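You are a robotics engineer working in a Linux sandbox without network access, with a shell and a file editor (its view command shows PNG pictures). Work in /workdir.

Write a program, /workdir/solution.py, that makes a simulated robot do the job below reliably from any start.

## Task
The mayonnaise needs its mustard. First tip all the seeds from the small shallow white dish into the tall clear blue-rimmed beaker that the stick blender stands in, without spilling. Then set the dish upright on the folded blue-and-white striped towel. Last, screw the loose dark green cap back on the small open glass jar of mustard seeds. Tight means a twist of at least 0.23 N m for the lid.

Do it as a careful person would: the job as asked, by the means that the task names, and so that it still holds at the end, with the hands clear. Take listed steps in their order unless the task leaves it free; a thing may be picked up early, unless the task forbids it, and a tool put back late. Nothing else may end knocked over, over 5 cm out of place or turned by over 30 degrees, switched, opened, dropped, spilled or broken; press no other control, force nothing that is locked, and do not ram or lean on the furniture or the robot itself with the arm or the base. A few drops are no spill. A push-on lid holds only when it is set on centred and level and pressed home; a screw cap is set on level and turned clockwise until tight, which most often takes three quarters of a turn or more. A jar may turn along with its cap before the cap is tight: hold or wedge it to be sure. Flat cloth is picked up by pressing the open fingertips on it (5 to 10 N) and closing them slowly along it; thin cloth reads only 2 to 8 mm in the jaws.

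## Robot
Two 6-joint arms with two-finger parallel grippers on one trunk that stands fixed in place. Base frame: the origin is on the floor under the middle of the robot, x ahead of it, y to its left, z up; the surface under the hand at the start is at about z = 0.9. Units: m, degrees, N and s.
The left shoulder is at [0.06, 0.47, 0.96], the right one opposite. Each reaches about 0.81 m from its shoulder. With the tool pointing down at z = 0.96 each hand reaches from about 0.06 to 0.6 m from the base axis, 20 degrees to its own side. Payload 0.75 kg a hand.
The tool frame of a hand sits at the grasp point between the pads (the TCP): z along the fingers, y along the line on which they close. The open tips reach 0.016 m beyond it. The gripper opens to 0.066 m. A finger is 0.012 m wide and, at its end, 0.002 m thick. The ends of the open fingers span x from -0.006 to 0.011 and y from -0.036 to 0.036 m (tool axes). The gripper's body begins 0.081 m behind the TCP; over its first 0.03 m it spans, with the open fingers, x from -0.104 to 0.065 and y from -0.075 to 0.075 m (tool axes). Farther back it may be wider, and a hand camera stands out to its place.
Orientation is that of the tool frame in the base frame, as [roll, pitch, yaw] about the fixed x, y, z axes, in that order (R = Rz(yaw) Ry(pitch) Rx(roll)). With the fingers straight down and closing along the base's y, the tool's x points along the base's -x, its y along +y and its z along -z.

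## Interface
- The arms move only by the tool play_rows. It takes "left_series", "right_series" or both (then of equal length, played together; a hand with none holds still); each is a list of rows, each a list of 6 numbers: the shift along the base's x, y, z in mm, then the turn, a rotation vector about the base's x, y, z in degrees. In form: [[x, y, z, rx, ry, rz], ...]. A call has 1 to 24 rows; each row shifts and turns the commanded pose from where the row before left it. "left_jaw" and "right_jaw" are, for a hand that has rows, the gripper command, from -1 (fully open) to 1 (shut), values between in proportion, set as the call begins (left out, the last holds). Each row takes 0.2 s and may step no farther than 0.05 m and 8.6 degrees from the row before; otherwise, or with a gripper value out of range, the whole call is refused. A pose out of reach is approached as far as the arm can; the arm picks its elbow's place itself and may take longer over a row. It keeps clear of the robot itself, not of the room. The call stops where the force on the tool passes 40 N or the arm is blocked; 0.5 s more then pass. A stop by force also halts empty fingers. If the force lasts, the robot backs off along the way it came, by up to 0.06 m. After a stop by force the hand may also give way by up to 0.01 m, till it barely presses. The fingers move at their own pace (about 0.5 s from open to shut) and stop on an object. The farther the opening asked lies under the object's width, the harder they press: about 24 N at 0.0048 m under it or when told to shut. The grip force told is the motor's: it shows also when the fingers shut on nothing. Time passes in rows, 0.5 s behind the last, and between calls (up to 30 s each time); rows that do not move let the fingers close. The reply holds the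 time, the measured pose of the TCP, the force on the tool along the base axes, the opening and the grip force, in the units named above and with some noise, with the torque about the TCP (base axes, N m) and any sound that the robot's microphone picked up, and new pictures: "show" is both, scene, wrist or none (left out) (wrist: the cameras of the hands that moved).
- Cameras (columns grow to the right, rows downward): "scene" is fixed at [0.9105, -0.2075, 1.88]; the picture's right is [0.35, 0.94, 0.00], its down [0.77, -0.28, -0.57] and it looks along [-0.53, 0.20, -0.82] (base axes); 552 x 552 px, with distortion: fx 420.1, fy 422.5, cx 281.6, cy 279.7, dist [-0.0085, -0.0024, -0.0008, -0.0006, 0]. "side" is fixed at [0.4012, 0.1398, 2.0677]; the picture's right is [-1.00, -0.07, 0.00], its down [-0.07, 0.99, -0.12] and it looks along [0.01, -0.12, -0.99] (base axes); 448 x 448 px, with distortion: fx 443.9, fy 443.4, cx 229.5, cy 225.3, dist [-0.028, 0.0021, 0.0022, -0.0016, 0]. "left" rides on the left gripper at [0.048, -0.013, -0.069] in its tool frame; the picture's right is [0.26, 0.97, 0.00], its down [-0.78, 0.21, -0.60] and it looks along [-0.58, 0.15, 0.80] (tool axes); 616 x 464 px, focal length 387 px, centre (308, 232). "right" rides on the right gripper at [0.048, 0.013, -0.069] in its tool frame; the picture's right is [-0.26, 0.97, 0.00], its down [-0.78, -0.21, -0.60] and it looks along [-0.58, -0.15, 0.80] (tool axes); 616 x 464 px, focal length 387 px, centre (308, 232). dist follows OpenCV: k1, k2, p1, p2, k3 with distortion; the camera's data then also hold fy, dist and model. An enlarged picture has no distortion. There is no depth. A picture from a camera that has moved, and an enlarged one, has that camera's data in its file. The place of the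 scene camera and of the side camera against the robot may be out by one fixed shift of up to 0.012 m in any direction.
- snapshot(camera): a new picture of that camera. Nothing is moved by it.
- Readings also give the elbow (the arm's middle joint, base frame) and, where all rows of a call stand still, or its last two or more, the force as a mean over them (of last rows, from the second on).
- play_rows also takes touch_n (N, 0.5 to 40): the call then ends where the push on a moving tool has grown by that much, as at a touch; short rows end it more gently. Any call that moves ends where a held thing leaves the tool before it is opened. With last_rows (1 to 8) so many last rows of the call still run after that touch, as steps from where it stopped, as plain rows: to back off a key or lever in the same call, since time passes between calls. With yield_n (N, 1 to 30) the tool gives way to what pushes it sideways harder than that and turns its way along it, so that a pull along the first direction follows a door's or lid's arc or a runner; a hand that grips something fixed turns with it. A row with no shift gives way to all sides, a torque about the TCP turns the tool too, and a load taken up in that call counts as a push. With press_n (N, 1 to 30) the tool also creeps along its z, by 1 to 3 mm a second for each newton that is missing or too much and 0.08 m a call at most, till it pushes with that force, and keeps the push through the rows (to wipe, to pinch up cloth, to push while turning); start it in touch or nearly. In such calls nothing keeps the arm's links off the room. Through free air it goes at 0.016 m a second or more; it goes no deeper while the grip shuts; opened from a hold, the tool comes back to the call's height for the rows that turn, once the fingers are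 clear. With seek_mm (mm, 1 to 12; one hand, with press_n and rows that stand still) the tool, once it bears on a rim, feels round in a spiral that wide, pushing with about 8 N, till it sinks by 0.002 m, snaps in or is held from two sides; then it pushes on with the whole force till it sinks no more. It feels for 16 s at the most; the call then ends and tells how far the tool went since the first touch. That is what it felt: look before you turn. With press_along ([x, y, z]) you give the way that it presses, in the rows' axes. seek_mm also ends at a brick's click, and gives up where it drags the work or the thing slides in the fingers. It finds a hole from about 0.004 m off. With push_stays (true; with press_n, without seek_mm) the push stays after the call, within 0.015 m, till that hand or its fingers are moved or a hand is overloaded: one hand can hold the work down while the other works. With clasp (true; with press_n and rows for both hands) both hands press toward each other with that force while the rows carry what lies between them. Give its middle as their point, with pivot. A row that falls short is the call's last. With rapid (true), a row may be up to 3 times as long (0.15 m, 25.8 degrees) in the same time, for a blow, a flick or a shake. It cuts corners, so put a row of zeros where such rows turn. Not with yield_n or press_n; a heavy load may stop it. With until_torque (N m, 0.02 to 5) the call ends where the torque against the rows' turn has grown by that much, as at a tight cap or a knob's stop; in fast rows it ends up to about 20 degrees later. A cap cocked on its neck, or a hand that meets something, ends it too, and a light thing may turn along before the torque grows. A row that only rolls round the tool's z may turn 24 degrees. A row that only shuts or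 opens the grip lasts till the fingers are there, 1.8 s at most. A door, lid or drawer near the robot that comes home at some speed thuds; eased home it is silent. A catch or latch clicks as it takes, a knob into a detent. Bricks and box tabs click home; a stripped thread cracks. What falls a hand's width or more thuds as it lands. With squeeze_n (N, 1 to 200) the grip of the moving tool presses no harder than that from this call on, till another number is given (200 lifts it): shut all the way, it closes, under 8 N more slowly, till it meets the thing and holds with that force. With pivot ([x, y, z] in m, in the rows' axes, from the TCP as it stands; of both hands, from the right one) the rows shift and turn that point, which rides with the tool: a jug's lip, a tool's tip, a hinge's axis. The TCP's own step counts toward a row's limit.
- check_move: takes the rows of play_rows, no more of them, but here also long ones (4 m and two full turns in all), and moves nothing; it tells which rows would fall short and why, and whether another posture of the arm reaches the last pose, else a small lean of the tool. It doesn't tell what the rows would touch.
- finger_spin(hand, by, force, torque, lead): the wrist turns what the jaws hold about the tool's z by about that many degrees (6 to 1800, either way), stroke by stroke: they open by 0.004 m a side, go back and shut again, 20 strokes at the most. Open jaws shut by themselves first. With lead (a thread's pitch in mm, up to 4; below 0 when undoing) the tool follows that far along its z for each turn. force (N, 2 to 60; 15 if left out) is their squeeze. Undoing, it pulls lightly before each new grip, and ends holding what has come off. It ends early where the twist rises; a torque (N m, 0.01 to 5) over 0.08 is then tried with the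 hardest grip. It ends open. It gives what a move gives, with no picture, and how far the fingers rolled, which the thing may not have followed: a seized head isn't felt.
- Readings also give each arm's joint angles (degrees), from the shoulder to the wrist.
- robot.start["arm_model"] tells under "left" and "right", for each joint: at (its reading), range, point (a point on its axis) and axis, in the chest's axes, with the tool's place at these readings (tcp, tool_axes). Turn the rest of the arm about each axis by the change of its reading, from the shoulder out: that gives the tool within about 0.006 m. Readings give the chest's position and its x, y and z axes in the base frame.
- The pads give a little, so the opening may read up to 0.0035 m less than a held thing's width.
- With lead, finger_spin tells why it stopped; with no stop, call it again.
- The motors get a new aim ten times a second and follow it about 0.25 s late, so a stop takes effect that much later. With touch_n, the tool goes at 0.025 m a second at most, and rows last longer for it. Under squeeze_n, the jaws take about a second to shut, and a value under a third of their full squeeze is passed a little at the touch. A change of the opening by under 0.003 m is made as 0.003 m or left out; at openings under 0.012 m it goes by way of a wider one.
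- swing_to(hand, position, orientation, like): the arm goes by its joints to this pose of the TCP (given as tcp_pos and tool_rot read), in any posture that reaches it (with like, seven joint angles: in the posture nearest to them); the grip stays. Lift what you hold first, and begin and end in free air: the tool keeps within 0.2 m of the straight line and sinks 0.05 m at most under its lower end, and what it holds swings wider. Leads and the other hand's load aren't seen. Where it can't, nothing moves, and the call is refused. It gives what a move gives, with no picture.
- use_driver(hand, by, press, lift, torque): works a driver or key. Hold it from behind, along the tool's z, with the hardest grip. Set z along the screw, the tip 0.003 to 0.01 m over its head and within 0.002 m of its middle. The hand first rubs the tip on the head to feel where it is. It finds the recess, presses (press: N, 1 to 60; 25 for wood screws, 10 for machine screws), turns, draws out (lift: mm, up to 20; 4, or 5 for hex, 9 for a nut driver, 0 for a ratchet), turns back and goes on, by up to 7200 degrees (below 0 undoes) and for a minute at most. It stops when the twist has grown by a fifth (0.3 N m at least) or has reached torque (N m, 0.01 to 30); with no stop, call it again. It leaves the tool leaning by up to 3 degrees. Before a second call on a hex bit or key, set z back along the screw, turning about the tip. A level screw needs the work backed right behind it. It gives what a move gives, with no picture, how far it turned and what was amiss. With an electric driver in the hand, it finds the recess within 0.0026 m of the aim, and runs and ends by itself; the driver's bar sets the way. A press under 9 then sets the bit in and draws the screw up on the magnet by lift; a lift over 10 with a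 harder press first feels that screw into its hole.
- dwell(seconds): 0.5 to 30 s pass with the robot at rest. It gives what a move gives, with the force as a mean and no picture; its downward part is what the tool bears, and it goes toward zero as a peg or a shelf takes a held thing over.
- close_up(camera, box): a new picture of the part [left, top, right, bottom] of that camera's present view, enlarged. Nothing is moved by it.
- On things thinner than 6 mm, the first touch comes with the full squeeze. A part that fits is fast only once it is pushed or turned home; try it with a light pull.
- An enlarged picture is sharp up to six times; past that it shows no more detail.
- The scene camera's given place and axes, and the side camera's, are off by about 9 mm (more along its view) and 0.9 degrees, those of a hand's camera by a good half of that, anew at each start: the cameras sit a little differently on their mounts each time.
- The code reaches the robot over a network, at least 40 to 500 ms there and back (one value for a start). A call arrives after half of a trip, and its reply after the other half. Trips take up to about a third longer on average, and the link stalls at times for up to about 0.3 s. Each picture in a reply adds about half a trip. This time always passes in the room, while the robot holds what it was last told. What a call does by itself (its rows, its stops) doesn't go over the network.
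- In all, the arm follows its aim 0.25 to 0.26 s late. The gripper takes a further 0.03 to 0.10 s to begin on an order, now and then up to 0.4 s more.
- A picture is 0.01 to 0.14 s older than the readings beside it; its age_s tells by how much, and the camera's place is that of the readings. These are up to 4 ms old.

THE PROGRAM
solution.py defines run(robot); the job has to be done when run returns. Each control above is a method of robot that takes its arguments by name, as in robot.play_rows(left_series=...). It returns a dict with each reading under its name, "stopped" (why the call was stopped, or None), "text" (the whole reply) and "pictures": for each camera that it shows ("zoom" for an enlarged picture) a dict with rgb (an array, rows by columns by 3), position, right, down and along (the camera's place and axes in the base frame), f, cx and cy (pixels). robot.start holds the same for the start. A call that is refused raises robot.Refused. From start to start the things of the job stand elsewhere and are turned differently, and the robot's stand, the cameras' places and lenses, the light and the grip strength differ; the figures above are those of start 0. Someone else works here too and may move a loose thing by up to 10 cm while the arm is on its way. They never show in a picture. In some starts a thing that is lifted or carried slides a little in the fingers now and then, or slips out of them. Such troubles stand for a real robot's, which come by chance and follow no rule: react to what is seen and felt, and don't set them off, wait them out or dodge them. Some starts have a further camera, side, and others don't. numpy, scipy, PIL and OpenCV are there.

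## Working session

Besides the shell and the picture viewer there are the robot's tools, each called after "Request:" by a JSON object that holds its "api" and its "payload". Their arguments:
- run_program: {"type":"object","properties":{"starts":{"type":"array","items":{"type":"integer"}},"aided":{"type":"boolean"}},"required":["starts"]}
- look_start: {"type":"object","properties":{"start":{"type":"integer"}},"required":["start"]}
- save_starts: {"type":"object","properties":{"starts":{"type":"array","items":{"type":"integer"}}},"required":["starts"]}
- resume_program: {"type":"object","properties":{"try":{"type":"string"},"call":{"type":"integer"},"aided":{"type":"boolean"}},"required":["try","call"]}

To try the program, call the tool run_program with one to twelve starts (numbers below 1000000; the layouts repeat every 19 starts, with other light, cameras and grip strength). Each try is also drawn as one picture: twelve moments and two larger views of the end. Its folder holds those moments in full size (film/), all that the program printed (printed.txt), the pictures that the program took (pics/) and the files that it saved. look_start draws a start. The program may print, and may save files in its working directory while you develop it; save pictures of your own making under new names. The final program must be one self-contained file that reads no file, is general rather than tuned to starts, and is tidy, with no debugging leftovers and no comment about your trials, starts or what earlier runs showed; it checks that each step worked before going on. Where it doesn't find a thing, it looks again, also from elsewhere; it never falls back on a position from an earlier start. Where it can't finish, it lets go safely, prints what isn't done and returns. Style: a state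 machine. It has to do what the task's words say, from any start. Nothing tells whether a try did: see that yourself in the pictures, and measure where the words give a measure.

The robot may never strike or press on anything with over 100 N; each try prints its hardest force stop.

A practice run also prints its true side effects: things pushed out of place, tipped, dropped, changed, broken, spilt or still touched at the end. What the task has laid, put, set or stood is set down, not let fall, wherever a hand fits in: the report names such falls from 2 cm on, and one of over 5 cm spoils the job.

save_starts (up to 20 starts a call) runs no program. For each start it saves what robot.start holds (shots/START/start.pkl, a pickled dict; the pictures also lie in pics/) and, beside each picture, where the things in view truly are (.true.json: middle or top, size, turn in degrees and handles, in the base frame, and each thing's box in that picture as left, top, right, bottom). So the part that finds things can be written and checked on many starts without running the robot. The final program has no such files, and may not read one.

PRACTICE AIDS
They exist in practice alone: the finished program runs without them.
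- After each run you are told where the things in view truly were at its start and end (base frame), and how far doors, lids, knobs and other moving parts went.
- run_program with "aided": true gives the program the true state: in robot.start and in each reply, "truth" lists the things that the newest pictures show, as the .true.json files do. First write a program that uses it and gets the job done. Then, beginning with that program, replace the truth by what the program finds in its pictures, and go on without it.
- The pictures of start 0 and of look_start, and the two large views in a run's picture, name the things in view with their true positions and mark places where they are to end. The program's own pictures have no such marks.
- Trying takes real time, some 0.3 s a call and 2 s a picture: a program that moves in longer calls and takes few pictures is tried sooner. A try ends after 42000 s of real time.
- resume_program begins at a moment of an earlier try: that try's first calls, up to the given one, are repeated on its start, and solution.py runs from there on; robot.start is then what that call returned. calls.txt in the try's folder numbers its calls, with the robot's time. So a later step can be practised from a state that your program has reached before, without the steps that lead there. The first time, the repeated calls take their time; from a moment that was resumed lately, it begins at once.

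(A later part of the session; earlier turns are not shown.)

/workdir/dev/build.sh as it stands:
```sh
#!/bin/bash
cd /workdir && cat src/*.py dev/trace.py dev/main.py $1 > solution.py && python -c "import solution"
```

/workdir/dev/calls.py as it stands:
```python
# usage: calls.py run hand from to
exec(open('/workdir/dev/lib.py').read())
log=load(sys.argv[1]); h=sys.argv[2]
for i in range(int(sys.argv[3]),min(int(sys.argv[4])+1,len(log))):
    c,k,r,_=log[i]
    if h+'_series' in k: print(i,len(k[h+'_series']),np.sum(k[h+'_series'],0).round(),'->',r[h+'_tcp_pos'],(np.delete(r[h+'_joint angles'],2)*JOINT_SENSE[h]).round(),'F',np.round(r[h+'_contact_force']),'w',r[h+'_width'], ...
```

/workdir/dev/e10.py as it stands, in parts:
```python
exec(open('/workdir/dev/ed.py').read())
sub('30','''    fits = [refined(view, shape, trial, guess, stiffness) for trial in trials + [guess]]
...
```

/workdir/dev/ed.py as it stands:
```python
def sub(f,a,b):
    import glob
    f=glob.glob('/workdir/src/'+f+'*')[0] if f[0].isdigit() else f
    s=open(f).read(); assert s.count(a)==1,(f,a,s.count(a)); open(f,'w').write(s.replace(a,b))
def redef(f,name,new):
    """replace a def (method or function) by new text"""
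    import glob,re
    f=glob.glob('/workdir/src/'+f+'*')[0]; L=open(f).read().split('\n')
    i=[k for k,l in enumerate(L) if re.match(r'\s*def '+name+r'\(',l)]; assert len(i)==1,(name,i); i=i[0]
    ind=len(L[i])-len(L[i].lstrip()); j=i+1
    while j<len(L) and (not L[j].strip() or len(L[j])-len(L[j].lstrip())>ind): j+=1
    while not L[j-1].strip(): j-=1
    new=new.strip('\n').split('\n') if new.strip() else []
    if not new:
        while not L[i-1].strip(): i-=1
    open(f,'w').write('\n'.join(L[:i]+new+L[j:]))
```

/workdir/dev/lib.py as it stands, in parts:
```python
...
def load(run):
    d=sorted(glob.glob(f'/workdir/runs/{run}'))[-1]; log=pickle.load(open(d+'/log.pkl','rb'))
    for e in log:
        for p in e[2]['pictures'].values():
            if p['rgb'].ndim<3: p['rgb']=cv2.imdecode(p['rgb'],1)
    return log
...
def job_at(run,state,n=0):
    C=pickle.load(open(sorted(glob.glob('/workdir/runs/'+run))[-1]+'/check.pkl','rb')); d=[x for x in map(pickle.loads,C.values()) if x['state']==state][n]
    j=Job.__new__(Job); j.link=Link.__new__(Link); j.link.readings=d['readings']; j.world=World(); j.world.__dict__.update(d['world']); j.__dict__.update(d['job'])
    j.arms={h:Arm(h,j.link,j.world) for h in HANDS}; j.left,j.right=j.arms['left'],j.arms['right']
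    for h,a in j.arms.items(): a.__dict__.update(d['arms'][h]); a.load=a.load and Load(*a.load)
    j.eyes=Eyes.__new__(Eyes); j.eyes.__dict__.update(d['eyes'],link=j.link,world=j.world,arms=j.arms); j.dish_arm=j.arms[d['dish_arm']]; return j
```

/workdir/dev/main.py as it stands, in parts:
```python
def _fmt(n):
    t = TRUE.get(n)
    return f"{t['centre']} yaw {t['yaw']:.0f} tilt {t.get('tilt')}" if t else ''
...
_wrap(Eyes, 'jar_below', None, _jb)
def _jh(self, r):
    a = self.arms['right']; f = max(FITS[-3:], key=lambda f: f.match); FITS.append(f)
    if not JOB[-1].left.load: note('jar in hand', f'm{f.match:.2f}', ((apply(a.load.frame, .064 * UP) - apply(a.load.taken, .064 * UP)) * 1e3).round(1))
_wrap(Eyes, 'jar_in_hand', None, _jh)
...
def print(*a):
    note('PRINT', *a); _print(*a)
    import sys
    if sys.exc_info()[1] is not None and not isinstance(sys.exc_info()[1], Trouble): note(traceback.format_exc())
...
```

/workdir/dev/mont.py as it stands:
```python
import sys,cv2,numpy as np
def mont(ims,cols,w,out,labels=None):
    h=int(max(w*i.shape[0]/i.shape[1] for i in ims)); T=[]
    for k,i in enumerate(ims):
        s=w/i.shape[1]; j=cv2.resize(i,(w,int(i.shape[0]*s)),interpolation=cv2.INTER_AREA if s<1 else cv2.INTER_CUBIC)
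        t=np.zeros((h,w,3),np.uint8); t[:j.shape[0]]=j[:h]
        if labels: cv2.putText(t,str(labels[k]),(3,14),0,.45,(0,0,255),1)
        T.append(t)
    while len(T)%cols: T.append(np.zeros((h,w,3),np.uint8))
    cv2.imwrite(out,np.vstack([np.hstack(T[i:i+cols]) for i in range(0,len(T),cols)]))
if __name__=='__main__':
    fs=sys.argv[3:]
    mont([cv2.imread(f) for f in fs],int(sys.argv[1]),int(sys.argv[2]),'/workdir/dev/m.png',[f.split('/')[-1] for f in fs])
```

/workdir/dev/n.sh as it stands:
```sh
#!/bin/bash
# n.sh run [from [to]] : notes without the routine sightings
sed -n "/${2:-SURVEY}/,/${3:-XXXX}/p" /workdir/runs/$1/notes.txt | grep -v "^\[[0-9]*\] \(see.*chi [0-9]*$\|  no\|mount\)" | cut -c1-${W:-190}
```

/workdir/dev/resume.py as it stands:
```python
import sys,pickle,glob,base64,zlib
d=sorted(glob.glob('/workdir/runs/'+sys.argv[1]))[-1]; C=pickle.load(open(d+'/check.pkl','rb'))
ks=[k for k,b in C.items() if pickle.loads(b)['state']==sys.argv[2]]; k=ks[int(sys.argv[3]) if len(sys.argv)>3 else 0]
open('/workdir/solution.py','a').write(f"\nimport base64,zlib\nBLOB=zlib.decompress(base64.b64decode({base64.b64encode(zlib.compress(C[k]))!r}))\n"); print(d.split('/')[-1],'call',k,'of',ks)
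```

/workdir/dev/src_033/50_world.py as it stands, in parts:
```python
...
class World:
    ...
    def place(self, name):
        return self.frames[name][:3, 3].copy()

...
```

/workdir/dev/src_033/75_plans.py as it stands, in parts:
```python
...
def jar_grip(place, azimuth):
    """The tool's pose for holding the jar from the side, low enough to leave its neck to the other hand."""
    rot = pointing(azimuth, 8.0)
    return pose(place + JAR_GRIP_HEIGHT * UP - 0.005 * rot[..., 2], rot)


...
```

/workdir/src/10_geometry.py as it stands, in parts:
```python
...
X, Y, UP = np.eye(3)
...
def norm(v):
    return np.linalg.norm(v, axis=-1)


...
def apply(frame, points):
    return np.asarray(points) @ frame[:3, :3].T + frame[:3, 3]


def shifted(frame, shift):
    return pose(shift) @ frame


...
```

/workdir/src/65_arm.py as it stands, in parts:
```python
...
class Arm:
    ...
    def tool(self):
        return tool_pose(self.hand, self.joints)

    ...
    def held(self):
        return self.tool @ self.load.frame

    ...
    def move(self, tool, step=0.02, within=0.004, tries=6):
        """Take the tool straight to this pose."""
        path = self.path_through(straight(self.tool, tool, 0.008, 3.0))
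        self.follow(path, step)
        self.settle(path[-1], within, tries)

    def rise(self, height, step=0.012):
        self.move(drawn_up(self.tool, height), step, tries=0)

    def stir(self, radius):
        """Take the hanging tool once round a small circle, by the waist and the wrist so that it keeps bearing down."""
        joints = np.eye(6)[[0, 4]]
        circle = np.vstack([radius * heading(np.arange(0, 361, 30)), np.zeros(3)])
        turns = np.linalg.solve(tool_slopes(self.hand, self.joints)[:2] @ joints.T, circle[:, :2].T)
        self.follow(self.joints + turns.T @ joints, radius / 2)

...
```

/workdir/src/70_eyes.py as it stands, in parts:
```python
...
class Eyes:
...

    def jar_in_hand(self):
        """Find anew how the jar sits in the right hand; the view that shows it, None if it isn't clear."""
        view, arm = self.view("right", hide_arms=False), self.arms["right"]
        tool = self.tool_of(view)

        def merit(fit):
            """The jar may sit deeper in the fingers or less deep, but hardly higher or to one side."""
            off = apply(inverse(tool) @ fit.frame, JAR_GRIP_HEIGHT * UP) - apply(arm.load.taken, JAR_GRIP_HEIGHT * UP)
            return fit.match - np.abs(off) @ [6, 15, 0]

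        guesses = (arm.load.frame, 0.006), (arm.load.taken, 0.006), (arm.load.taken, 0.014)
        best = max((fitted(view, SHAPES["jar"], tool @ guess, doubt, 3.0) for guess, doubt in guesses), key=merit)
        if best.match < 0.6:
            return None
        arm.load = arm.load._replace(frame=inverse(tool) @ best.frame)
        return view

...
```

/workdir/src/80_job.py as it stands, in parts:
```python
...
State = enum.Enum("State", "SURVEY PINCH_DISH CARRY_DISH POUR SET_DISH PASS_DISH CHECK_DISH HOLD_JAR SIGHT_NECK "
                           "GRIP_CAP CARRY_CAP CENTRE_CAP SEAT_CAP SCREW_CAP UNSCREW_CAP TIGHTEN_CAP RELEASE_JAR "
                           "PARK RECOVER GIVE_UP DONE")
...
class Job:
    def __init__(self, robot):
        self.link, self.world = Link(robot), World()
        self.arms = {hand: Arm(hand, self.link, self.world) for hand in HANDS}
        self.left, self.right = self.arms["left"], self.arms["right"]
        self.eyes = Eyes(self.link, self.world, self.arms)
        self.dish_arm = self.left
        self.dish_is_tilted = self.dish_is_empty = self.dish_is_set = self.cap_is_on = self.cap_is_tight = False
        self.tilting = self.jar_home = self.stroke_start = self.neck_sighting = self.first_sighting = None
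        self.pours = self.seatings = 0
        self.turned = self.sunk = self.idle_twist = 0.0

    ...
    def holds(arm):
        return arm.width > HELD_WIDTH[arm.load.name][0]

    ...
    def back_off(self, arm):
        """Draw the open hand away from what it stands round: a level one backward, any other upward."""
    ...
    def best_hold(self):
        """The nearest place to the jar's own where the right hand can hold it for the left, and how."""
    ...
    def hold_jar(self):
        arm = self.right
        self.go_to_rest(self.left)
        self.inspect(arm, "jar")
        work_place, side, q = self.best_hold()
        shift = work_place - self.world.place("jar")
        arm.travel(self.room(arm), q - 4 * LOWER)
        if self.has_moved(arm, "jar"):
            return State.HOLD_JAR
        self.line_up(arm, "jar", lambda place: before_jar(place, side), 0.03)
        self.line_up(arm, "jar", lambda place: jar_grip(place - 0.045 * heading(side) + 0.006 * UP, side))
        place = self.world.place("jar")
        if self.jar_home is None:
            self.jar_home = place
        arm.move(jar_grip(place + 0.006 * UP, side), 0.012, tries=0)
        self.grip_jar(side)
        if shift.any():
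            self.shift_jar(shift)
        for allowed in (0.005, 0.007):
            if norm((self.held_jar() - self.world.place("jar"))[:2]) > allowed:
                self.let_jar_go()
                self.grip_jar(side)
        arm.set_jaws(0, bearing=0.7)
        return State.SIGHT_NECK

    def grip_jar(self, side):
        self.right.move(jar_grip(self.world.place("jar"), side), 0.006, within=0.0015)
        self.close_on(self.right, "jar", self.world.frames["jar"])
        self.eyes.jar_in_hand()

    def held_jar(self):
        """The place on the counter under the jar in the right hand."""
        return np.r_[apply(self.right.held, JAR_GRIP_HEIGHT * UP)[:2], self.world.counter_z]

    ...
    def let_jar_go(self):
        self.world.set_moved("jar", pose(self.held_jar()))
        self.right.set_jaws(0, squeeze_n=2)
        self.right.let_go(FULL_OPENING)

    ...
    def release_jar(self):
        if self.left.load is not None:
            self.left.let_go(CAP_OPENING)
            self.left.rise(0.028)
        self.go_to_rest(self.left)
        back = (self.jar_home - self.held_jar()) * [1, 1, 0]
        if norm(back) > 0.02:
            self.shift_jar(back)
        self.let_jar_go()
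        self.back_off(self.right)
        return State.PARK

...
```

Request:
{"api": "run_program", "payload": {"starts": [59,60,61,62,63,64,65,66,67,68]}}

```text
start 59: the program ran to its end; ended at 482 s after 225 calls; force stops 0; side effects: none; picture: runs/033_start59/film.png
truly, at the start (base frame, m): dish of mustard seeds middle [0.464, 0.113, 0.915], turned -144.0 degrees; blending beaker middle [0.643, 0.278, 0.977], turned -90.0 degrees; folded tea towel middle [0.41, -0.136, 0.908], turned -145.0 degrees; mustard seed jar middle [0.338, 0.052, 0.95], turned 164.0 degrees; lid middle [0.42, 0.25, 0.909], turned -90.0 degrees; top drawer middle [0.479, 0.365, 0.78], slid to 0.0 (shut 0.0, open 0.475); blender turbo key middle [0.695, 0.296, 1.203], slid to -0.0 (shut 0.0, open 0.002); blender shaft middle [0.67, 0.287, 1.0], turned -70.0 degrees; blender on key middle [0.701, 0.298, 1.227], slid to -0.0 (shut 0.0, open 0.002); pestle middle [0.63, -0.62, 0.919], turned -10.0 degrees; stick blender middle [0.719, 0.304, 1.171], turned -70.0 degrees
truly, at the end (base frame, m): dish of mustard seeds middle [0.401, -0.12, 0.932], turned -150.0 degrees; blending beaker middle [0.643, 0.278, 0.977], turned -90.0 degrees; folded tea towel middle [0.41, -0.136, 0.908], turned -145.0 degrees; mustard seed jar middle [0.337, 0.067, 0.95], turned 166.0 degrees; blender turbo key middle [0.695, 0.296, 1.203], slid to -0.0 (shut 0.0, open 0.002); top drawer middle [0.479, 0.365, 0.78], slid to 0.0 (shut 0.0, open 0.475); pestle middle [0.63, -0.62, 0.919], turned -10.0 degrees; lid middle [0.337, 0.067, 0.995], turned 96.0 degrees; blender on key middle [0.701, 0.298, 1.227], slid to -0.0 (shut 0.0, open 0.002); blender shaft middle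 [0.67, 0.287, 1.0], turned -70.0 degrees; stick blender middle [0.719, 0.304, 1.171], turned -70.0 degrees
truly, parts that move: top drawer slides from 0 (shut) to 475 (open) mm: 0 at the start, 0 to 0 on the way, 0 at the end; blender turbo key slides from 0 (shut) to 2 (open) mm: -0 at the start, -0 to -0 on the way, -0 at the end; blender on key slides from 0 (shut) to 2 (open) mm: -0 at the start, -0 to -0 on the way, -0 at the end; speed dial turns from 0 (shut) to 160 (open) degrees: 0 at the start, 0 to 0 on the way, 0 at the end; socket switch turns from -9 (shut) to 9 (open) degrees: 9 at the start, 9 to 9 on the way, 9 at the end; second drawer slides from 0 (shut) to 475 (open) mm: 0 at the start, 0 to 0 on the way, 0 at the end; double base unit drawer slides from 0 (shut) to 475 (open) mm: 0 at the start, 0 to 0 on the way, 0 at the end
The cap is tightened with 0.37 N m; it has turned by 274 degrees and sunk by 2.9 mm.
Done: tipping all the seeds into the beaker.
Done: setting the dish on the towel.
Done: screwing the cap tight.

start 60: the program ran to its end; ended at 431 s after 248 calls; force stops 0; side effects: none; picture: runs/033_start60/film.png
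truly, at the start (base frame, m): dish of mustard seeds middle [0.478, 0.094, 0.915], turned -9.0 degrees; blending beaker middle [0.643, 0.278, 0.977], turned -90.0 degrees; folded tea towel middle [0.337, -0.087, 0.908], turned 43.0 degrees; mustard seed jar middle [0.334, 0.106, 0.95], turned 172.0 degrees; lid middle [0.42, 0.25, 0.909], turned -90.0 degrees; top drawer middle [0.479, 0.365, 0.78], slid to 0.0 (shut 0.0, open 0.475); blender turbo key middle [0.695, 0.296, 1.203], slid to -0.0 (shut 0.0, open 0.002); blender shaft middle [0.67, 0.287, 1.0], turned -70.0 degrees; blender on key middle [0.701, 0.298, 1.227], slid to -0.0 (shut 0.0, open 0.002); stick blender middle [0.719, 0.304, 1.171], turned -70.0 degrees; pestle middle [0.63, -0.62, 0.919], turned -10.0 degrees
truly, at the end (base frame, m): dish of mustard seeds middle [0.339, -0.09, 0.932], turned -17.0 degrees; blending beaker middle [0.643, 0.278, 0.977], turned -90.0 degrees; folded tea towel middle [0.337, -0.087, 0.908], turned 43.0 degrees; mustard seed jar middle [0.337, 0.107, 0.95], turned 171.0 degrees; lid middle [0.337, 0.107, 0.995], turned 111.0 degrees; blender turbo key middle [0.695, 0.296, 1.203], slid to -0.0 (shut 0.0, open 0.002); top drawer middle [0.479, 0.365, 0.78], slid to 0.0 (shut 0.0, open 0.475); pestle middle [0.63, -0.62, 0.919], turned -10.0 degrees; blender on key middle [0.701, 0.298, 1.227], slid to -0.0 (shut 0.0, open 0.002); blender shaft middle [0.67, 0.287, 1.0], turned -70.0 degrees
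truly, parts that move: top drawer slides from 0 (shut) to 475 (open) mm: 0 at the start, 0 to 0 on the way, 0 at the end; blender turbo key slides from 0 (shut) to 2 (open) mm: -0 at the start, -0 to -0 on the way, -0 at the end; blender on key slides from 0 (shut) to 2 (open) mm: -0 at the start, -0 to -0 on the way, -0 at the end; speed dial turns from 0 (shut) to 160 (open) degrees: 0 at the start, 0 to 0 on the way, 0 at the end; socket switch turns from -9 (shut) to 9 (open) degrees: 9 at the start, 9 to 9 on the way, 9 at the end; double base unit drawer slides from 0 (shut) to 475 (open) mm: 0 at the start, 0 to 0 on the way, 0 at the end
CARRY_DISH: the dish has slipped in the fingers
RECOVER: the left arm didn't get there: stopped in row 15 (left hand): the held thing left the tool; the commanded pose is now the measured one
The cap is tightened with 0.36 N m; it has turned by 260 degrees and sunk by 2.3 mm.
Done: tipping all the seeds into the beaker.
Done: setting the dish on the towel.
Done: screwing the cap tight.

start 61: the program ran to its end; ended at 633 s after 319 calls; force stops 0; side effects: none; picture: runs/033_start61/film.png
truly, at the start (base frame, m): dish of mustard seeds middle [0.44, 0.02, 0.915], turned 179.0 degrees; blending beaker middle [0.643, 0.228, 0.977], turned -90.0 degrees; folded tea towel middle [0.401, -0.237, 0.908], turned -152.0 degrees; mustard seed jar middle [0.484, 0.153, 0.95], turned -161.0 degrees; lid middle [0.42, 0.2, 0.909], turned -90.0 degrees; double base unit drawer middle [0.478, -0.337, 0.778], slid to 0.0 (shut 0.0, open 0.475); top drawer middle [0.479, 0.315, 0.78], slid to 0.0 (shut 0.0, open 0.475)
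truly, at the end (base frame, m): dish of mustard seeds middle [0.409, -0.235, 0.932], turned 167.0 degrees; blending beaker middle [0.643, 0.228, 0.977], turned -90.0 degrees; folded tea towel middle [0.401, -0.237, 0.908], turned -152.0 degrees; mustard seed jar middle [0.487, 0.157, 0.95], turned -166.0 degrees; lid middle [0.487, 0.157, 0.995], turned 116.0 degrees; double base unit drawer middle [0.478, -0.337, 0.778], slid to 0.0 (shut 0.0, open 0.475)
truly, parts that move: double base unit drawer slides from 0 (shut) to 475 (open) mm: 0 at the start, 0 to 0 on the way, 0 at the end; top drawer slides from 0 (shut) to 475 (open) mm: 0 at the start, 0 to 0 on the way, 0 at the end; blender turbo key slides from 0 (shut) to 2 (open) mm: -0 at the start, -0 to -0 on the way, -0 at the end; blender on key slides from 0 (shut) to 2 (open) mm: -0 at the start, -0 to -0 on the way, -0 at the end; speed dial turns from 0 (shut) to 160 (open) degrees: 0 at the start, 0 to 0 on the way, 0 at the end; socket switch turns from -9 (shut) to 9 (open) degrees: 9 at the start, 9 to 9 on the way, 9 at the end; second drawer slides from 0 (shut) to 475 (open) mm: 0 at the start, 0 to 0 on the way, 0 at the end
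The cap is tightened with 0.38 N m; it has turned by 263 degrees and sunk by 2.3 mm.
Done: tipping all the seeds into the beaker.
Done: setting the dish on the towel.
Done: screwing the cap tight.

start 62: the program ran to its end; ended at 1202 s after 800 calls; force stops 0; side effects: mustard seed jar tipped; mustard seed jar was pushed out of place; picture: runs/033_start62/film.png
truly, at the start (base frame, m): dish of mustard seeds middle [0.5, 0.12, 0.915], turned -90.0 degrees; blending beaker middle [0.643, 0.278, 0.977], turned -90.0 degrees; folded tea towel middle [0.419, -0.163, 0.908], turned -63.0 degrees; mustard seed jar middle [0.412, 0.105, 0.95], turned 64.0 degrees; lid middle [0.42, 0.25, 0.909], turned -90.0 degrees; blender turbo key middle [0.695, 0.296, 1.203], slid to -0.0 (shut 0.0, open 0.002); blender shaft middle [0.67, 0.287, 1.0], turned -70.0 degrees; pestle middle [0.63, -0.62, 0.919], turned -10.0 degrees; blender on key middle [0.701, 0.298, 1.227], slid to -0.0 (shut 0.0, open 0.002); stick blender middle [0.719, 0.304, 1.171], turned -70.0 degrees
truly, at the end (base frame, m): dish of mustard seeds middle [0.428, -0.165, 0.932], turned -105.0 degrees; blending beaker middle [0.643, 0.278, 0.977], turned -90.0 degrees; folded tea towel middle [0.419, -0.163, 0.908], turned -63.0 degrees; mustard seed jar middle [0.426, 0.179, 0.922], turned -169.0 degrees; lid middle [0.42, 0.25, 0.909], turned -90.0 degrees; blender turbo key middle [0.696, 0.296, 1.203], slid to -0.0 (shut 0.0, open 0.002); pestle middle [0.63, -0.62, 0.919], turned -10.0 degrees; blender shaft middle [0.67, 0.287, 1.0], turned -70.0 degrees; blender on key middle [0.701, 0.298, 1.227], slid to -0.0 (shut 0.0, open 0.002); stick blender middle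 [0.719, 0.304, 1.171], turned -70.0 degrees
truly, parts that move: blender turbo key slides from 0 (shut) to 2 (open) mm: -0 at the start, -0 to -0 on the way, -0 at the end; blender on key slides from 0 (shut) to 2 (open) mm: -0 at the start, -0 to -0 on the way, -0 at the end; speed dial turns from 0 (shut) to 160 (open) degrees: 0 at the start, 0 to 0 on the way, 0 at the end; socket switch turns from -9 (shut) to 9 (open) degrees: 9 at the start, 9 to 9 on the way, 9 at the end; top drawer slides from 0 (shut) to 475 (open) mm: 0 at the start, 0 to 0 on the way, 0 at the end; double base unit drawer slides from 0 (shut) to 475 (open) mm: 0 at the start, 0 to 0 on the way, 0 at the end
HOLD_JAR: the fingers have missed the jar
HOLD_JAR: the right hand gets no good look at the jar
HOLD_JAR: the right hand gets no good look at the jar
HOLD_JAR: the jar is nowhere to be seen
HOLD_JAR: the right hand gets no good look at the jar
HOLD_JAR: the right hand gets no good look at the jar
HOLD_JAR: the jar is nowhere to be seen
HOLD_JAR: the right hand gets no good look at the jar
HOLD_JAR: the jar is nowhere to be seen
HOLD_JAR: the right hand gets no good look at the jar
HOLD_JAR: the right hand gets no good look at the jar
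Done: tipping all the seeds into the beaker.
Done: setting the dish on the towel.
Not done: screwing the cap tight.

start 63: the program ran to its end; ended at 436 s after 247 calls; force stops 0; side effects: none; picture: runs/033_start63/film.png
truly, at the start (base frame, m): dish of mustard seeds middle [0.449, 0.107, 0.915], turned 160.0 degrees; blending beaker middle [0.643, 0.278, 0.977], turned -90.0 degrees; folded tea towel middle [0.393, -0.179, 0.908], turned -15.0 degrees; mustard seed jar middle [0.337, 0.205, 0.95], turned 151.0 degrees; lid middle [0.42, 0.25, 0.909], turned -90.0 degrees; blender turbo key middle [0.695, 0.296, 1.203], slid to -0.0 (shut 0.0, open 0.002); blender shaft middle [0.67, 0.287, 1.0], turned -70.0 degrees; blender on key middle [0.701, 0.298, 1.227], slid to -0.0 (shut 0.0, open 0.002); stick blender middle [0.719, 0.304, 1.171], turned -70.0 degrees; pestle middle [0.63, -0.62, 0.919], turned -10.0 degrees
truly, at the end (base frame, m): dish of mustard seeds middle [0.376, -0.178, 0.932], turned 79.0 degrees; blending beaker middle [0.643, 0.278, 0.977], turned -90.0 degrees; folded tea towel middle [0.393, -0.179, 0.908], turned -15.0 degrees; mustard seed jar middle [0.339, 0.205, 0.95], turned 142.0 degrees; lid middle [0.339, 0.205, 0.995], turned -156.0 degrees; blender turbo key middle [0.695, 0.296, 1.203], slid to -0.0 (shut 0.0, open 0.002); blender shaft middle [0.67, 0.287, 1.0], turned -70.0 degrees; blender on key middle [0.701, 0.298, 1.227], slid to -0.0 (shut 0.0, open 0.002); stick blender middle [0.719, 0.304, 1.171], turned -70.0 degrees
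truly, parts that move: blender turbo key slides from 0 (shut) to 2 (open) mm: -0 at the start, -0 to -0 on the way, -0 at the end; blender on key slides from 0 (shut) to 2 (open) mm: -0 at the start, -0 to -0 on the way, -0 at the end; speed dial turns from 0 (shut) to 160 (open) degrees: 0 at the start, 0 to 0 on the way, 0 at the end; socket switch turns from -9 (shut) to 9 (open) degrees: 9 at the start, 9 to 9 on the way, 9 at the end; top drawer slides from 0 (shut) to 475 (open) mm: 0 at the start, 0 to 0 on the way, 0 at the end
The cap is tightened with 0.36 N m; it has turned by 271 degrees and sunk by 3.0 mm.
Done: tipping all the seeds into the beaker.
Done: setting the dish on the towel.
Done: screwing the cap tight.

start 64: the program ran to its end; ended at 383 s after 223 calls; force stops 0; side effects: none; picture: runs/033_start64/film.png
truly, at the start (base frame, m): dish of mustard seeds middle [0.441, 0.069, 0.915], turned -88.0 degrees; blending beaker middle [0.643, 0.228, 0.977], turned -90.0 degrees; folded tea towel middle [0.417, -0.156, 0.908], turned -96.0 degrees; mustard seed jar middle [0.281, 0.176, 0.95], turned 67.0 degrees; lid middle [0.42, 0.2, 0.909], turned -90.0 degrees; double base unit drawer middle [0.478, -0.337, 0.778], slid to 0.0 (shut 0.0, open 0.475); top drawer middle [0.479, 0.315, 0.78], slid to 0.0 (shut 0.0, open 0.475)
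truly, at the end (base frame, m): dish of mustard seeds middle [0.404, -0.13, 0.932], turned -63.0 degrees; blending beaker middle [0.643, 0.228, 0.977], turned -90.0 degrees; folded tea towel middle [0.417, -0.155, 0.908], turned -96.0 degrees; mustard seed jar middle [0.28, 0.177, 0.95], turned 60.0 degrees; lid middle [0.28, 0.177, 0.995], turned 98.0 degrees; double base unit drawer middle [0.478, -0.337, 0.778], slid to 0.0 (shut 0.0, open 0.475)
truly, parts that move: double base unit drawer slides from 0 (shut) to 475 (open) mm: 0 at the start, 0 to 0 on the way, 0 at the end; top drawer slides from 0 (shut) to 475 (open) mm: 0 at the start, 0 to 0 on the way, 0 at the end; blender turbo key slides from 0 (shut) to 2 (open) mm: -0 at the start, -0 to -0 on the way, -0 at the end; blender on key slides from 0 (shut) to 2 (open) mm: -0 at the start, -0 to -0 on the way, -0 at the end; speed dial turns from 0 (shut) to 160 (open) degrees: 0 at the start, 0 to 0 on the way, 0 at the end; socket switch turns from -9 (shut) to 9 (open) degrees: 9 at the start, 9 to 9 on the way, 9 at the end; second drawer slides from 0 (shut) to 475 (open) mm: 0 at the start, 0 to 0 on the way, 0 at the end; third drawer slides from 0 (shut) to 475 (open) mm: 0 at the start, 0 to 0 on the way, 0 at the end
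The cap is tightened with 0.40 N m; it has turned by 285 degrees and sunk by 2.7 mm.
Done: tipping all the seeds into the beaker.
Done: setting the dish on the towel.
Done: screwing the cap tight.

start 65: the program ran to its end; ended at 409 s after 238 calls; force stops 0; side effects: none; picture: runs/033_start65/film.png
truly, at the start (base frame, m): dish of mustard seeds middle [0.493, 0.084, 0.915], turned 0.0 degrees; blending beaker middle [0.643, 0.228, 0.977], turned -90.0 degrees; folded tea towel middle [0.375, -0.107, 0.908], turned 155.0 degrees; mustard seed jar middle [0.337, 0.128, 0.95], turned 21.0 degrees; lid middle [0.42, 0.2, 0.909], turned -90.0 degrees; double base unit drawer middle [0.478, -0.337, 0.778], slid to 0.0 (shut 0.0, open 0.475); top drawer middle [0.479, 0.315, 0.78], slid to 0.0 (shut 0.0, open 0.475)
truly, at the end (base frame, m): dish of mustard seeds middle [0.374, -0.104, 0.932], turned 27.0 degrees; blending beaker middle [0.643, 0.228, 0.977], turned -90.0 degrees; folded tea towel middle [0.376, -0.108, 0.908], turned 155.0 degrees; mustard seed jar middle [0.336, 0.131, 0.95], turned 20.0 degrees; lid middle [0.336, 0.131, 0.995], turned 86.0 degrees; double base unit drawer middle [0.478, -0.337, 0.778], slid to 0.0 (shut 0.0, open 0.475)
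truly, parts that move: double base unit drawer slides from 0 (shut) to 475 (open) mm: 0 at the start, 0 to 0 on the way, 0 at the end; top drawer slides from 0 (shut) to 475 (open) mm: 0 at the start, 0 to 0 on the way, 0 at the end; blender turbo key slides from 0 (shut) to 2 (open) mm: -0 at the start, -0 to -0 on the way, -0 at the end; blender on key slides from 0 (shut) to 2 (open) mm: -0 at the start, -0 to -0 on the way, -0 at the end; speed dial turns from 0 (shut) to 160 (open) degrees: 0 at the start, 0 to 0 on the way, 0 at the end; socket switch turns from -9 (shut) to 9 (open) degrees: 9 at the start, 9 to 9 on the way, 9 at the end; second drawer slides from 0 (shut) to 475 (open) mm: 0 at the start, 0 to 0 on the way, 0 at the end; third drawer slides from 0 (shut) to 475 (open) mm: 0 at the start, 0 to 0 on the way, 0 at the end
CARRY_DISH: the dish has slipped in the fingers
The cap is tightened with 0.37 N m; it has turned by 265 degrees and sunk by 2.3 mm.
Done: tipping all the seeds into the beaker.
Done: setting the dish on the towel.
Done: screwing the cap tight.

start 66: the program ran to its end; ended at 337 s after 209 calls; force stops 0; side effects: none; picture: runs/033_start66/film.png
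truly, at the start (base frame, m): dish of mustard seeds middle [0.458, 0.095, 0.915], turned 97.0 degrees; blending beaker middle [0.643, 0.278, 0.977], turned -90.0 degrees; folded tea towel middle [0.387, -0.124, 0.908], turned 40.0 degrees; mustard seed jar middle [0.313, 0.206, 0.95], turned 139.0 degrees; lid middle [0.42, 0.25, 0.909], turned -90.0 degrees; top drawer middle [0.479, 0.365, 0.78], slid to 0.0 (shut 0.0, open 0.475); blender turbo key middle [0.695, 0.296, 1.203], slid to -0.0 (shut 0.0, open 0.002); blender shaft middle [0.67, 0.287, 1.0], turned -70.0 degrees; pestle middle [0.63, -0.62, 0.919], turned -10.0 degrees; blender on key middle [0.701, 0.298, 1.227], slid to -0.0 (shut 0.0, open 0.002); stick blender middle [0.719, 0.304, 1.171], turned -70.0 degrees
truly, at the end (base frame, m): dish of mustard seeds middle [0.386, -0.115, 0.932], turned 141.0 degrees; blending beaker middle [0.643, 0.278, 0.977], turned -90.0 degrees; folded tea towel middle [0.388, -0.125, 0.908], turned 40.0 degrees; mustard seed jar middle [0.316, 0.206, 0.95], turned 140.0 degrees; lid middle [0.316, 0.206, 0.995], turned -180.0 degrees; blender turbo key middle [0.695, 0.296, 1.203], slid to -0.0 (shut 0.0, open 0.002); top drawer middle [0.479, 0.365, 0.78], slid to 0.0 (shut 0.0, open 0.475); blender on key middle [0.701, 0.298, 1.227], slid to -0.0 (shut 0.0, open 0.002); blender shaft middle [0.67, 0.287, 1.0], turned -70.0 degrees; stick blender middle [0.719, 0.304, 1.171], turned -70.0 degrees
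truly, parts that move: top drawer slides from 0 (shut) to 475 (open) mm: 0 at the start, 0 to 0 on the way, 0 at the end; blender turbo key slides from 0 (shut) to 2 (open) mm: -0 at the start, -0 to -0 on the way, -0 at the end; blender on key slides from 0 (shut) to 2 (open) mm: -0 at the start, -0 to -0 on the way, -0 at the end; speed dial turns from 0 (shut) to 160 (open) degrees: 0 at the start, 0 to 0 on the way, 0 at the end; socket switch turns from -9 (shut) to 9 (open) degrees: 9 at the start, 9 to 9 on the way, 9 at the end; second drawer slides from 0 (shut) to 475 (open) mm: 0 at the start, 0 to 0 on the way, 0 at the end; double base unit drawer slides from 0 (shut) to 475 (open) mm: 0 at the start, 0 to 0 on the way, 0 at the end; third drawer slides from 0 (shut) to 475 (open) mm: 0 at the start, 0 to 0 on the way, 0 at the end
The cap is tightened with 0.38 N m; it has turned by 284 degrees and sunk by 2.6 mm.
Done: tipping all the seeds into the beaker.
Done: setting the dish on the towel.
Done: screwing the cap tight.

start 67: the program ran to its end; ended at 362 s after 221 calls; force stops 0; side effects: none; picture: runs/033_start67/film.png
truly, at the start (base frame, m): dish of mustard seeds middle [0.469, 0.093, 0.915], turned -117.0 degrees; blending beaker middle [0.643, 0.228, 0.977], turned -90.0 degrees; folded tea towel middle [0.48, -0.111, 0.908], turned -177.0 degrees; mustard seed jar middle [0.367, 0.085, 0.95], turned 86.0 degrees; lid middle [0.42, 0.2, 0.909], turned -90.0 degrees; double base unit drawer middle [0.478, -0.337, 0.778], slid to 0.0 (shut 0.0, open 0.475); top drawer middle [0.479, 0.315, 0.78], slid to 0.0 (shut 0.0, open 0.475)
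truly, at the end (base frame, m): dish of mustard seeds middle [0.466, -0.095, 0.932], turned -116.0 degrees; blending beaker middle [0.643, 0.228, 0.977], turned -90.0 degrees; folded tea towel middle [0.48, -0.112, 0.908], turned -177.0 degrees; mustard seed jar middle [0.375, 0.102, 0.95], turned 79.0 degrees; lid middle [0.375, 0.102, 0.995], turned 111.0 degrees; double base unit drawer middle [0.478, -0.337, 0.778], slid to 0.0 (shut 0.0, open 0.475)
truly, parts that move: double base unit drawer slides from 0 (shut) to 475 (open) mm: 0 at the start, 0 to 0 on the way, 0 at the end; top drawer slides from 0 (shut) to 475 (open) mm: 0 at the start, 0 to 0 on the way, 0 at the end; blender turbo key slides from 0 (shut) to 2 (open) mm: -0 at the start, -0 to -0 on the way, -0 at the end; blender on key slides from 0 (shut) to 2 (open) mm: -0 at the start, -0 to -0 on the way, -0 at the end; speed dial turns from 0 (shut) to 160 (open) degrees: 0 at the start, 0 to 0 on the way, 0 at the end; socket switch turns from -9 (shut) to 9 (open) degrees: 9 at the start, 9 to 9 on the way, 9 at the end; second drawer slides from 0 (shut) to 475 (open) mm: 0 at the start, 0 to 0 on the way, 0 at the end; third drawer slides from 0 (shut) to 475 (open) mm: 0 at the start, 0 to 0 on the way, 0 at the end
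The cap is tightened with 0.34 N m; it has turned by 270 degrees and sunk by 2.8 mm.
Done: tipping all the seeds into the beaker.
Done: setting the dish on the towel.
Done: screwing the cap tight.

start 68: the program ran to its end; ended at 491 s after 274 calls; force stops 0; side effects: none; picture: runs/033_start68/film.png
truly, at the start (base frame, m): dish of mustard seeds middle [0.48, 0.1, 0.915], turned 5.0 degrees; blending beaker middle [0.643, 0.278, 0.977], turned -90.0 degrees; folded tea towel middle [0.466, -0.151, 0.908], turned 6.0 degrees; mustard seed jar middle [0.342, 0.075, 0.95], turned -120.0 degrees; lid middle [0.42, 0.25, 0.909], turned -90.0 degrees; top drawer middle [0.479, 0.365, 0.78], slid to 0.0 (shut 0.0, open 0.475); blender turbo key middle [0.695, 0.296, 1.203], slid to -0.0 (shut 0.0, open 0.002); blender shaft middle [0.67, 0.287, 1.0], turned -70.0 degrees; pestle middle [0.63, -0.62, 0.919], turned -10.0 degrees; blender on key middle [0.701, 0.298, 1.227], slid to -0.0 (shut 0.0, open 0.002); stick blender middle [0.719, 0.304, 1.171], turned -70.0 degrees
truly, at the end (base frame, m): dish of mustard seeds middle [0.461, -0.146, 0.932], turned -6.0 degrees; blending beaker middle [0.643, 0.278, 0.977], turned -90.0 degrees; folded tea towel middle [0.466, -0.151, 0.908], turned 6.0 degrees; mustard seed jar middle [0.345, 0.075, 0.95], turned -118.0 degrees; lid middle [0.345, 0.075, 0.995], turned 126.0 degrees; blender turbo key middle [0.696, 0.296, 1.203], slid to -0.0 (shut 0.0, open 0.002); top drawer middle [0.479, 0.365, 0.78], slid to 0.0 (shut 0.0, open 0.475); blender on key middle [0.701, 0.298, 1.227], slid to -0.0 (shut 0.0, open 0.002); blender shaft middle [0.67, 0.287, 1.0], turned -70.0 degrees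; stick blender middle [0.719, 0.304, 1.171], turned -70.0 degrees
truly, parts that move: top drawer slides from 0 (shut) to 475 (open) mm: 0 at the start, 0 to 0 on the way, 0 at the end; blender turbo key slides from 0 (shut) to 2 (open) mm: -0 at the start, -0 to -0 on the way, -0 at the end; blender on key slides from 0 (shut) to 2 (open) mm: -0 at the start, -0 to -0 on the way, -0 at the end; speed dial turns from 0 (shut) to 160 (open) degrees: 0 at the start, 0 to 0 on the way, 0 at the end; socket switch turns from -9 (shut) to 9 (open) degrees: 9 at the start, 9 to 9 on the way, 9 at the end; second drawer slides from 0 (shut) to 475 (open) mm: 0 at the start, 0 to 0 on the way, 0 at the end; double base unit drawer slides from 0 (shut) to 475 (open) mm: 0 at the start, 0 to 0 on the way, 0 at the end
PASS_DISH: the left arm didn't get there: stopped in row 5 (left hand): the held thing left the tool; the commanded pose is now the measured one
The cap is tightened with 0.38 N m; it has turned by 240 degrees and sunk by 1.6 mm.
Done: tipping all the seeds into the beaker.
Done: setting the dish on the towel.
Done: screwing the cap tight.
```

```bash
cd /workdir; sed -n '/===== HOLD_JAR/,/RECOVER/p' runs/033_start62/notes.txt | head -24 | cut -c1-150; grep "jar" runs/033_start62/notes.txt | head -4; echo; dev/n.sh 033_start60 PINCH_DISH CHECK_DISH | head -34 | cut -c1-150
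```

```text
[108] ===== HOLD_JAR t 210.100
[110] see jar right m0.91 s1.00 c0.74 [0.412 0.101 0.901] chi 3
[115]   no jar right m0.74 s0.20 c0.00 [0.409 0.102 0.902] 
[115]   no jar right m0.40 s0.38 c0.39 [0.496 0.082 0.902] 
[115]   no jar right m0.53 s0.44 c0.33 [0.545 0.12  0.9  ] 
[115]   no jar right m0.67 s0.21 c0.00 [0.443 0.042 0.911] 
[117] see jar scene m0.93 s0.90 c0.92 [0.412 0.101 0.901] chi 0
[117] line up jar
[119] see jar right m0.86 s0.46 c0.87 [0.412 0.101 0.901] chi 2
[119] line up jar
[121] see jar right m0.90 s0.48 c0.95 [0.412 0.101 0.902] chi 1
[127] jar in hand m0.87 [ 2.4  0.  -3. ]
[134] windup right 19
[145] windup right 19
[148] PRINT HOLD_JAR: the fingers have missed the jar
[148] ===== RECOVER t 294.000
[156] ===== HOLD_JAR t 313.100
[159]   no jar right m0.02 s1.00 c0.70 [0.402 0.133 0.896] 
[161] see jar scene m0.83 s0.72 c0.75 [0.431 0.144 0.901] chi 11
[163]   no jar right m0.29 s1.00 c0.72 [0.433 0.143 0.908] 
[165]   no jar scene m0.81 s0.69 c0.00 [0.434 0.129 0.92 ] 
[166]   no jar scene m0.71 s0.69 c0.00 [0.434 0.126 0.924] 
[168]   no jar side m0.07 s1.00 c0.88 [0.428 0.146 0.896] 
[170]   no jar left m-0.12 s1.00 c0.12 [0.432 0.166 0.895] 
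[10] see jar scene m0.92 s1.00 c0.88 [0.401 0.097 0.9  ] chi 2
[12] see jar side m0.79 s1.00 c0.80 [0.402 0.097 0.899] chi 0
[28] see jar left m0.82 s1.00 c0.79 [0.412 0.104 0.9  ] chi 2
[110] see jar right m0.91 s1.00 c0.74 [0.412 0.101 0.901] chi 3

[29] ===== PINCH_DISH t 28.300
[34] line up dish
[45] held dish m0.94 s0.70 w10.3 F15 tip 4 [0.482 0.096 0.934] tilt 5 | 
[45] ===== CARRY_DISH t 58.000
[49] held dish m0.96 s0.64 w15.6 F14 tip 38 [0.466 0.095 1.09 ] tilt 37 | 
[49] PRINT CARRY_DISH: the dish has slipped in the fingers
[49] ===== RECOVER t 63.000
[51] held dish m0.94 s0.66 w15.6 F13 tip 39 [0.466 0.094 1.087] tilt 37 | 
[53] held dish m0.96 s0.66 w15.6 F13 tip 39 [0.44  0.082 0.969] tilt 38 | 
[57] STOPPED play_rows stopped in row 15 (left hand): the held thing left the tool; the commanded pose is now the measured one
[57] PRINT RECOVER: the left arm didn't get there: stopped in row 15 (left hand): the held thing left the tool; the commanded pose is now the measured
[57] ===== RECOVER t 82.200
[59] held dish m0.96 s0.53 w4.2 F4 tip 6 [0.453 0.071 0.917] tilt 7 | 
[64] ===== PINCH_DISH t 96.000
[72] line up dish
[84] held dish m0.95 s0.64 w10.6 F14 tip 6 [0.454 0.076 0.931] tilt 6 | 
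[84] ===== CARRY_DISH t 137.100
[88] held dish m0.84 s0.64 w10.6 F13 tip 2 [0.46  0.085 1.108] tilt 4 | 
[90] held dish m0.73 s0.65 w10.6 F14 tip 3 [0.559 0.245 1.109] tilt 5 | 
[93] ===== POUR t 146.800
[96] held dish m0.72 s0.64 w10.6 F14 tip 2 [0.61  0.233 1.112] tilt 49 | 
[100] held dish m0.75 s0.63 w10.6 F14 tip 2 [0.554 0.241 1.091] tilt 5 | 
[101] seeds left 0.000
[101] ===== SET_DISH t 169.300
[102] held dish m0.82 s0.66 w10.6 F14 tip 3 [0.554 0.241 1.091] tilt 5 | 
[106] held dish m0.92 s0.59 w10.3 F13 tip 10 [ 0.342 -0.088  0.967] tilt 10 | 
[115] ===== CHECK_DISH t 192.700
```

```bash
cd /workdir; python dev/calls.py 033_start62 right 122 150 | cut -c1-150; python - <<'E'
exec(open('/workdir/dev/lib.py').read())
fs=sorted(glob.glob('/workdir/runs/033_start62/film/*')); print([f.split('/')[-1] for f in fs])
log=load('033_start62'); print([ (i,log[i][2].get('clock')) for i in (127,134,135,136,145)])
j=job_at('033_start62','HOLD_JAR'); print(j.best_hold(), j.world.place('dish'), j.world.counter_z)
E
```

```text
122 8 [23. 38.  1.  0.  0.  0.] -> [0.4172, 0.0909, 0.9809] [ 58.  34.  90.   3. -28.   2.] F [-11. -16.   2.] w 0.0655 
123 5 [ 4. -2. -6. -0. -1. -0.] -> [0.4196, 0.0904, 0.9749] [ 58.  35.  90.   2. -28.   2.] F [-7. -8.  5.] w 0.0655 
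124 6 [-2. -0.  7.  0. -0.  0.] -> [0.4203, 0.0901, 0.976] [ 58.  35.  90.   3. -29.   2.] F [ 1. -1.  1.] w 0.0423 
125 6 [-1.  1.  1.  0. -0.  0.] -> [0.4203, 0.0902, 0.9761] [ 58.  35.  90.   3. -29.   1.] F [-2. -6.  0.] w 0.0442 
126 6 [-0.  0.  0.  0. -0.  0.] -> [0.4195, 0.0911, 0.9764] [ 58.  35.  90.   3. -29.   2.] F [-2. -4.  2.] w 0.0415 
128 5 [ 0.  0. 19.  1. -1.  0.] -> [0.4196, 0.0915, 0.9765] [ 58.  35.  90.   3. -28.   2.] F [-2. -3. -9.] w 0.0415 
129 5 [-0. -1.  7.  0. -0.  0.] -> [0.4194, 0.0914, 0.9778] [ 58.  35.  89.   3. -28.   2.] F [  2.   4. -11.] w 0.0415 
130 5 [-0. -0.  7.  1. -1. -0.] -> [0.4196, 0.0914, 0.9886] [ 58.  34.  89.   3. -28.   2.] F [ 5.  7. -1.] w 0.0418 
131 5 [ -0.  -0. -29.  -2.   1.   0.] -> [0.4193, 0.0909, 0.9881] [ 58.  34.  90.   3. -28.   2.] F [2. 3. 1.] w 0.0418 
132 5 [-0.  0. -6. -1.  1.  0.] -> [0.4194, 0.0907, 0.9881] [ 58.  34.  90.   3. -28.   2.] F [3. 3. 5.] w 0.0418 
133 5 [-0.  0. -6. -1.  0.  0.] -> [0.4199, 0.0907, 0.988] [ 58.  34.  90.   3. -28.   2.] F [-3. -4.  4.] w 0.0418 
134 5 [-1.  1. -4. -1. -0.  0.] -> [0.4189, 0.0915, 0.9883] [ 58.  34.  89.   2. -28.   2.] F [-3. -5.  8.] w 0.0418 
135 7 [-5. 32.  4.  1. -0.  0.] -> [0.4206, 0.1173, 0.9886] [ 60.  38.  82.   9. -24.  -5.] F [ -7. -18.   5.] w 0.0415 
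136 7 [ -7.   2. -17.   0.   1.   0.] -> [0.4206, 0.1183, 0.9884] [ 60.  38.  82.   8. -26.  -4.] F [ 4. -4. 14.] w 0.0415 
137 6 [ -6.   2. -13.  -0.   2.   0.] -> [0.4179, 0.1201, 0.9873] [ 60.  39.  82.   8. -27.  -2.] F [10.  6. 18.] w 0.0415 
138 6 [ -4.   0. -13.  -2.   0.   1.] -> [0.4158, 0.1208, 0.9865] [ 60.  39.  82.   9. -26.  -3.] F [11.  6. 18.] w 0.0415 
139 6 [ 5.  0. 23.  3. -1. -1.] -> [0.4153, 0.121, 0.9867] [ 60.  38.  82.   8. -26.  -3.] F [ 5. -1. 14.] w 0.0415 
140 6 [ 1. -0. 12.  1. -1. -0.] -> [0.4085, 0.125, 0.9823] [ 61.  39.  82.   9. -26.  -2.] F [ 3. -1.  8.] w 0.044 
141 6 [-1.  1. -3. -0.  0.  0.] -> [0.4027, 0.128, 0.9699] [ 61.  40.  82.   9. -26.  -2.] F [ 1. -1.  5.] w 0.066 
142 6 [ 10. -11.   1.  -1.  -2.  -1.] -> [0.4091, 0.119, 0.9591] [ 60.  40.  84.   8. -26.  -2.] F [4. 8. 1.] w 0.066 
143 6 [ 5. -0. 20.  2. -1. -1.] -> [0.4144, 0.1158, 0.9599] [ 60.  40.  84.   8. -26.  -2.] F [-3. -2. -4.] w 0.066 
144 6 [-4.  3. 14.  1. -1.  0.] -> [0.4125, 0.1184, 0.9688] [ 60.  39.  84.   9. -26.  -4.] F [-1. -5. -8.] w 0.066 
145 5 [ 3. -2.  6.  1.  0.  0.] -> [0.4124, 0.1189, 0.9749] [ 60.  39.  83.   9. -26.  -4.] F [-0.  2. -8.] w 0.066 
146 6 [ -1.   1. -13.  -1.   1.   0.] -> [0.4122, 0.1197, 0.9767] [ 60.  39.  83.   8. -26.  -3.] F [ 3.  4. -3.] w 0.042 
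147 6 [ 0.  0.  1.  0. -0.  0.] -> [0.412, 0.1197, 0.9769] [ 60.  39.  83.   8. -26.  -3.] F [ 3.  6. -2.] w 0.044 
148 6 [-0. -0.  0. -0.  0.  0.] -> [0.4119, 0.1196, 0.9774] [ 60.  39.  83.   8. -26.  -3.] F [ 3.  4. -4.] w 0.0 
['00_0s.png', '01_357s.png', '02_641s.png', '03_752s.png', '04_871s.png', '05_917s.png', '06_997s.png', '07_1060s.png', '08_1110s.png', '09_1132s.png', '10_1169s.png', '11_1202s.png']
[(127, None), (134, 264.3), (135, 266.6), (136, 268.9), (145, 287.5)]
(array([0.4168, 0.1339, 0.9002]), np.float64(58.52788051024915), array([ 58.5279,  25.4168, 106.5638,  -0.    , -33.9806,  -0.    ])) [ 0.4212 -0.1671  0.9173] 0.901347753118924
```

```bash
cd /workdir; python - <<'E'
exec(open('dev/ed.py').read())
sub('65','''    def stir(self, radius):''','''    def inch(self, height, within):
        """Go up or down by a small height, or a little past it, without ever pushing sideways."""
        goal = self.tool[2, 3] + height
        for _ in range(3):
            missing = goal - self.tool[2, 3]
            if missing * np.sign(height) > within:
                self.rise(missing, 0.005)

    def stir(self, radius):''')
redef('80','shift_jar','''
    def shift_jar(self, goal):
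        """Carry the held jar toward the goal, unless it slides back on to the counter. Stand it down and let it go."""
        arm, standing = self.right, self.right.held[2, 3]
        arm.inch(0.008, 0.004)
        self.eyes.jar_in_hand(lifted=True)
        if arm.held[2, 3] > standing + 0.002 and self.holds(arm):
            arm.move(shifted(arm.tool, (goal - self.held_jar()) * [1, 1, 0]), 0.01, tries=0)
            self.eyes.jar_in_hand(lifted=True)
        arm.inch(min(standing - arm.held[2, 3], 0), 0.002)
        self.let_jar_go()

    def jar_is_at(self, place, within):
        return norm((self.held_jar() - place)[:2]) < within
''')
sub('80','''        shift = work_place - self.world.place("jar")
''','''        shift, self.jar_side = work_place - self.world.place("jar"), side
''')
sub('80','''        self.grip_jar(side)
        if shift.any():
            self.shift_jar(shift)
        for allowed in (0.005, 0.007):
            if norm((self.held_jar() - self.world.place("jar"))[:2]) > allowed:
                self.let_jar_go()
                self.grip_jar(side)
''','''        self.grip_jar()
        for within in (0.008, 0.012, 0.012):
            if shift.any() and not self.jar_is_at(place + shift, within):
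                self.shift_jar(place + shift)
                self.grip_jar()
        for within in (0.005, 0.007):
            if not self.jar_is_at(self.world.place("jar"), within):
                self.let_jar_go()
                self.grip_jar()
''')
sub('80','''    def grip_jar(self, side):
        self.right.move(jar_grip(self.world.place("jar"), side), 0.006''','''    def grip_jar(self):
        self.right.move(jar_grip(self.world.place("jar"), self.jar_side), 0.006''')
sub('80','''        self.tilting = self.jar_home = self.stroke_start = self.neck_sighting = self.first_sighting = None
''','''        self.tilting = self.jar_home = self.jar_side = None
        self.stroke_start = self.neck_sighting = self.first_sighting = None
''')
sub('80','''        back = (self.jar_home - self.held_jar()) * [1, 1, 0]
        if norm(back) > 0.02:
            self.shift_jar(back)
        self.let_jar_go()
        self.back_off(self.right)
''','''        if self.jar_is_at(self.jar_home, 0.025):
            self.let_jar_go()
        else:
            self.shift_jar(self.jar_home)
        if norm(self.world.place("jar") - self.jar_home) > 0.03:
            self.grip_jar()
            return State.RELEASE_JAR
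        self.back_off(self.right)
''')
sub('70','''    def jar_in_hand(self):''','''    def jar_in_hand(self, lifted=False):''')
sub('70','''"""The jar may sit deeper in the fingers or less deep, but hardly higher or to one side."""''','''"""The jar may sit at any depth in the fingers but hardly to one side, nor lower unless it was lifted."""''')
sub('70','''@ [6, 15, 0]''','''@ [0 if lifted else 6, 15, 0]''')
s=open('dev/main.py').read()
s=s.replace("def _jh(self, r):","def _jh(self, r, **k):").replace("apply(a.load.taken, .064 * UP)) * 1e3).round(1))","apply(a.load.taken, .064 * UP)) * 1e3).round(1), f'z {a.held[2,3]:.4f} tool {a.tool[2,3]:.4f}', k or '', _fmt('jar'))")
open('dev/main.py','w').write(s)
E
python dev/lint.py; dev/build.sh dev/stop_at.py; cat dev/stop_at.py; dev/build.sh; python dev/resume.py 033_start62 HOLD_JAR 0
```

```text
unused ['contextlib', '__init__']
undefined set()
2239 lines
def _stop(self): return State.DONE
Job.hold_jar = _stop
033_start62 call 108 of [108, 156, 220, 240, 300, 369, 445, 505, 610, 666, 728]
```

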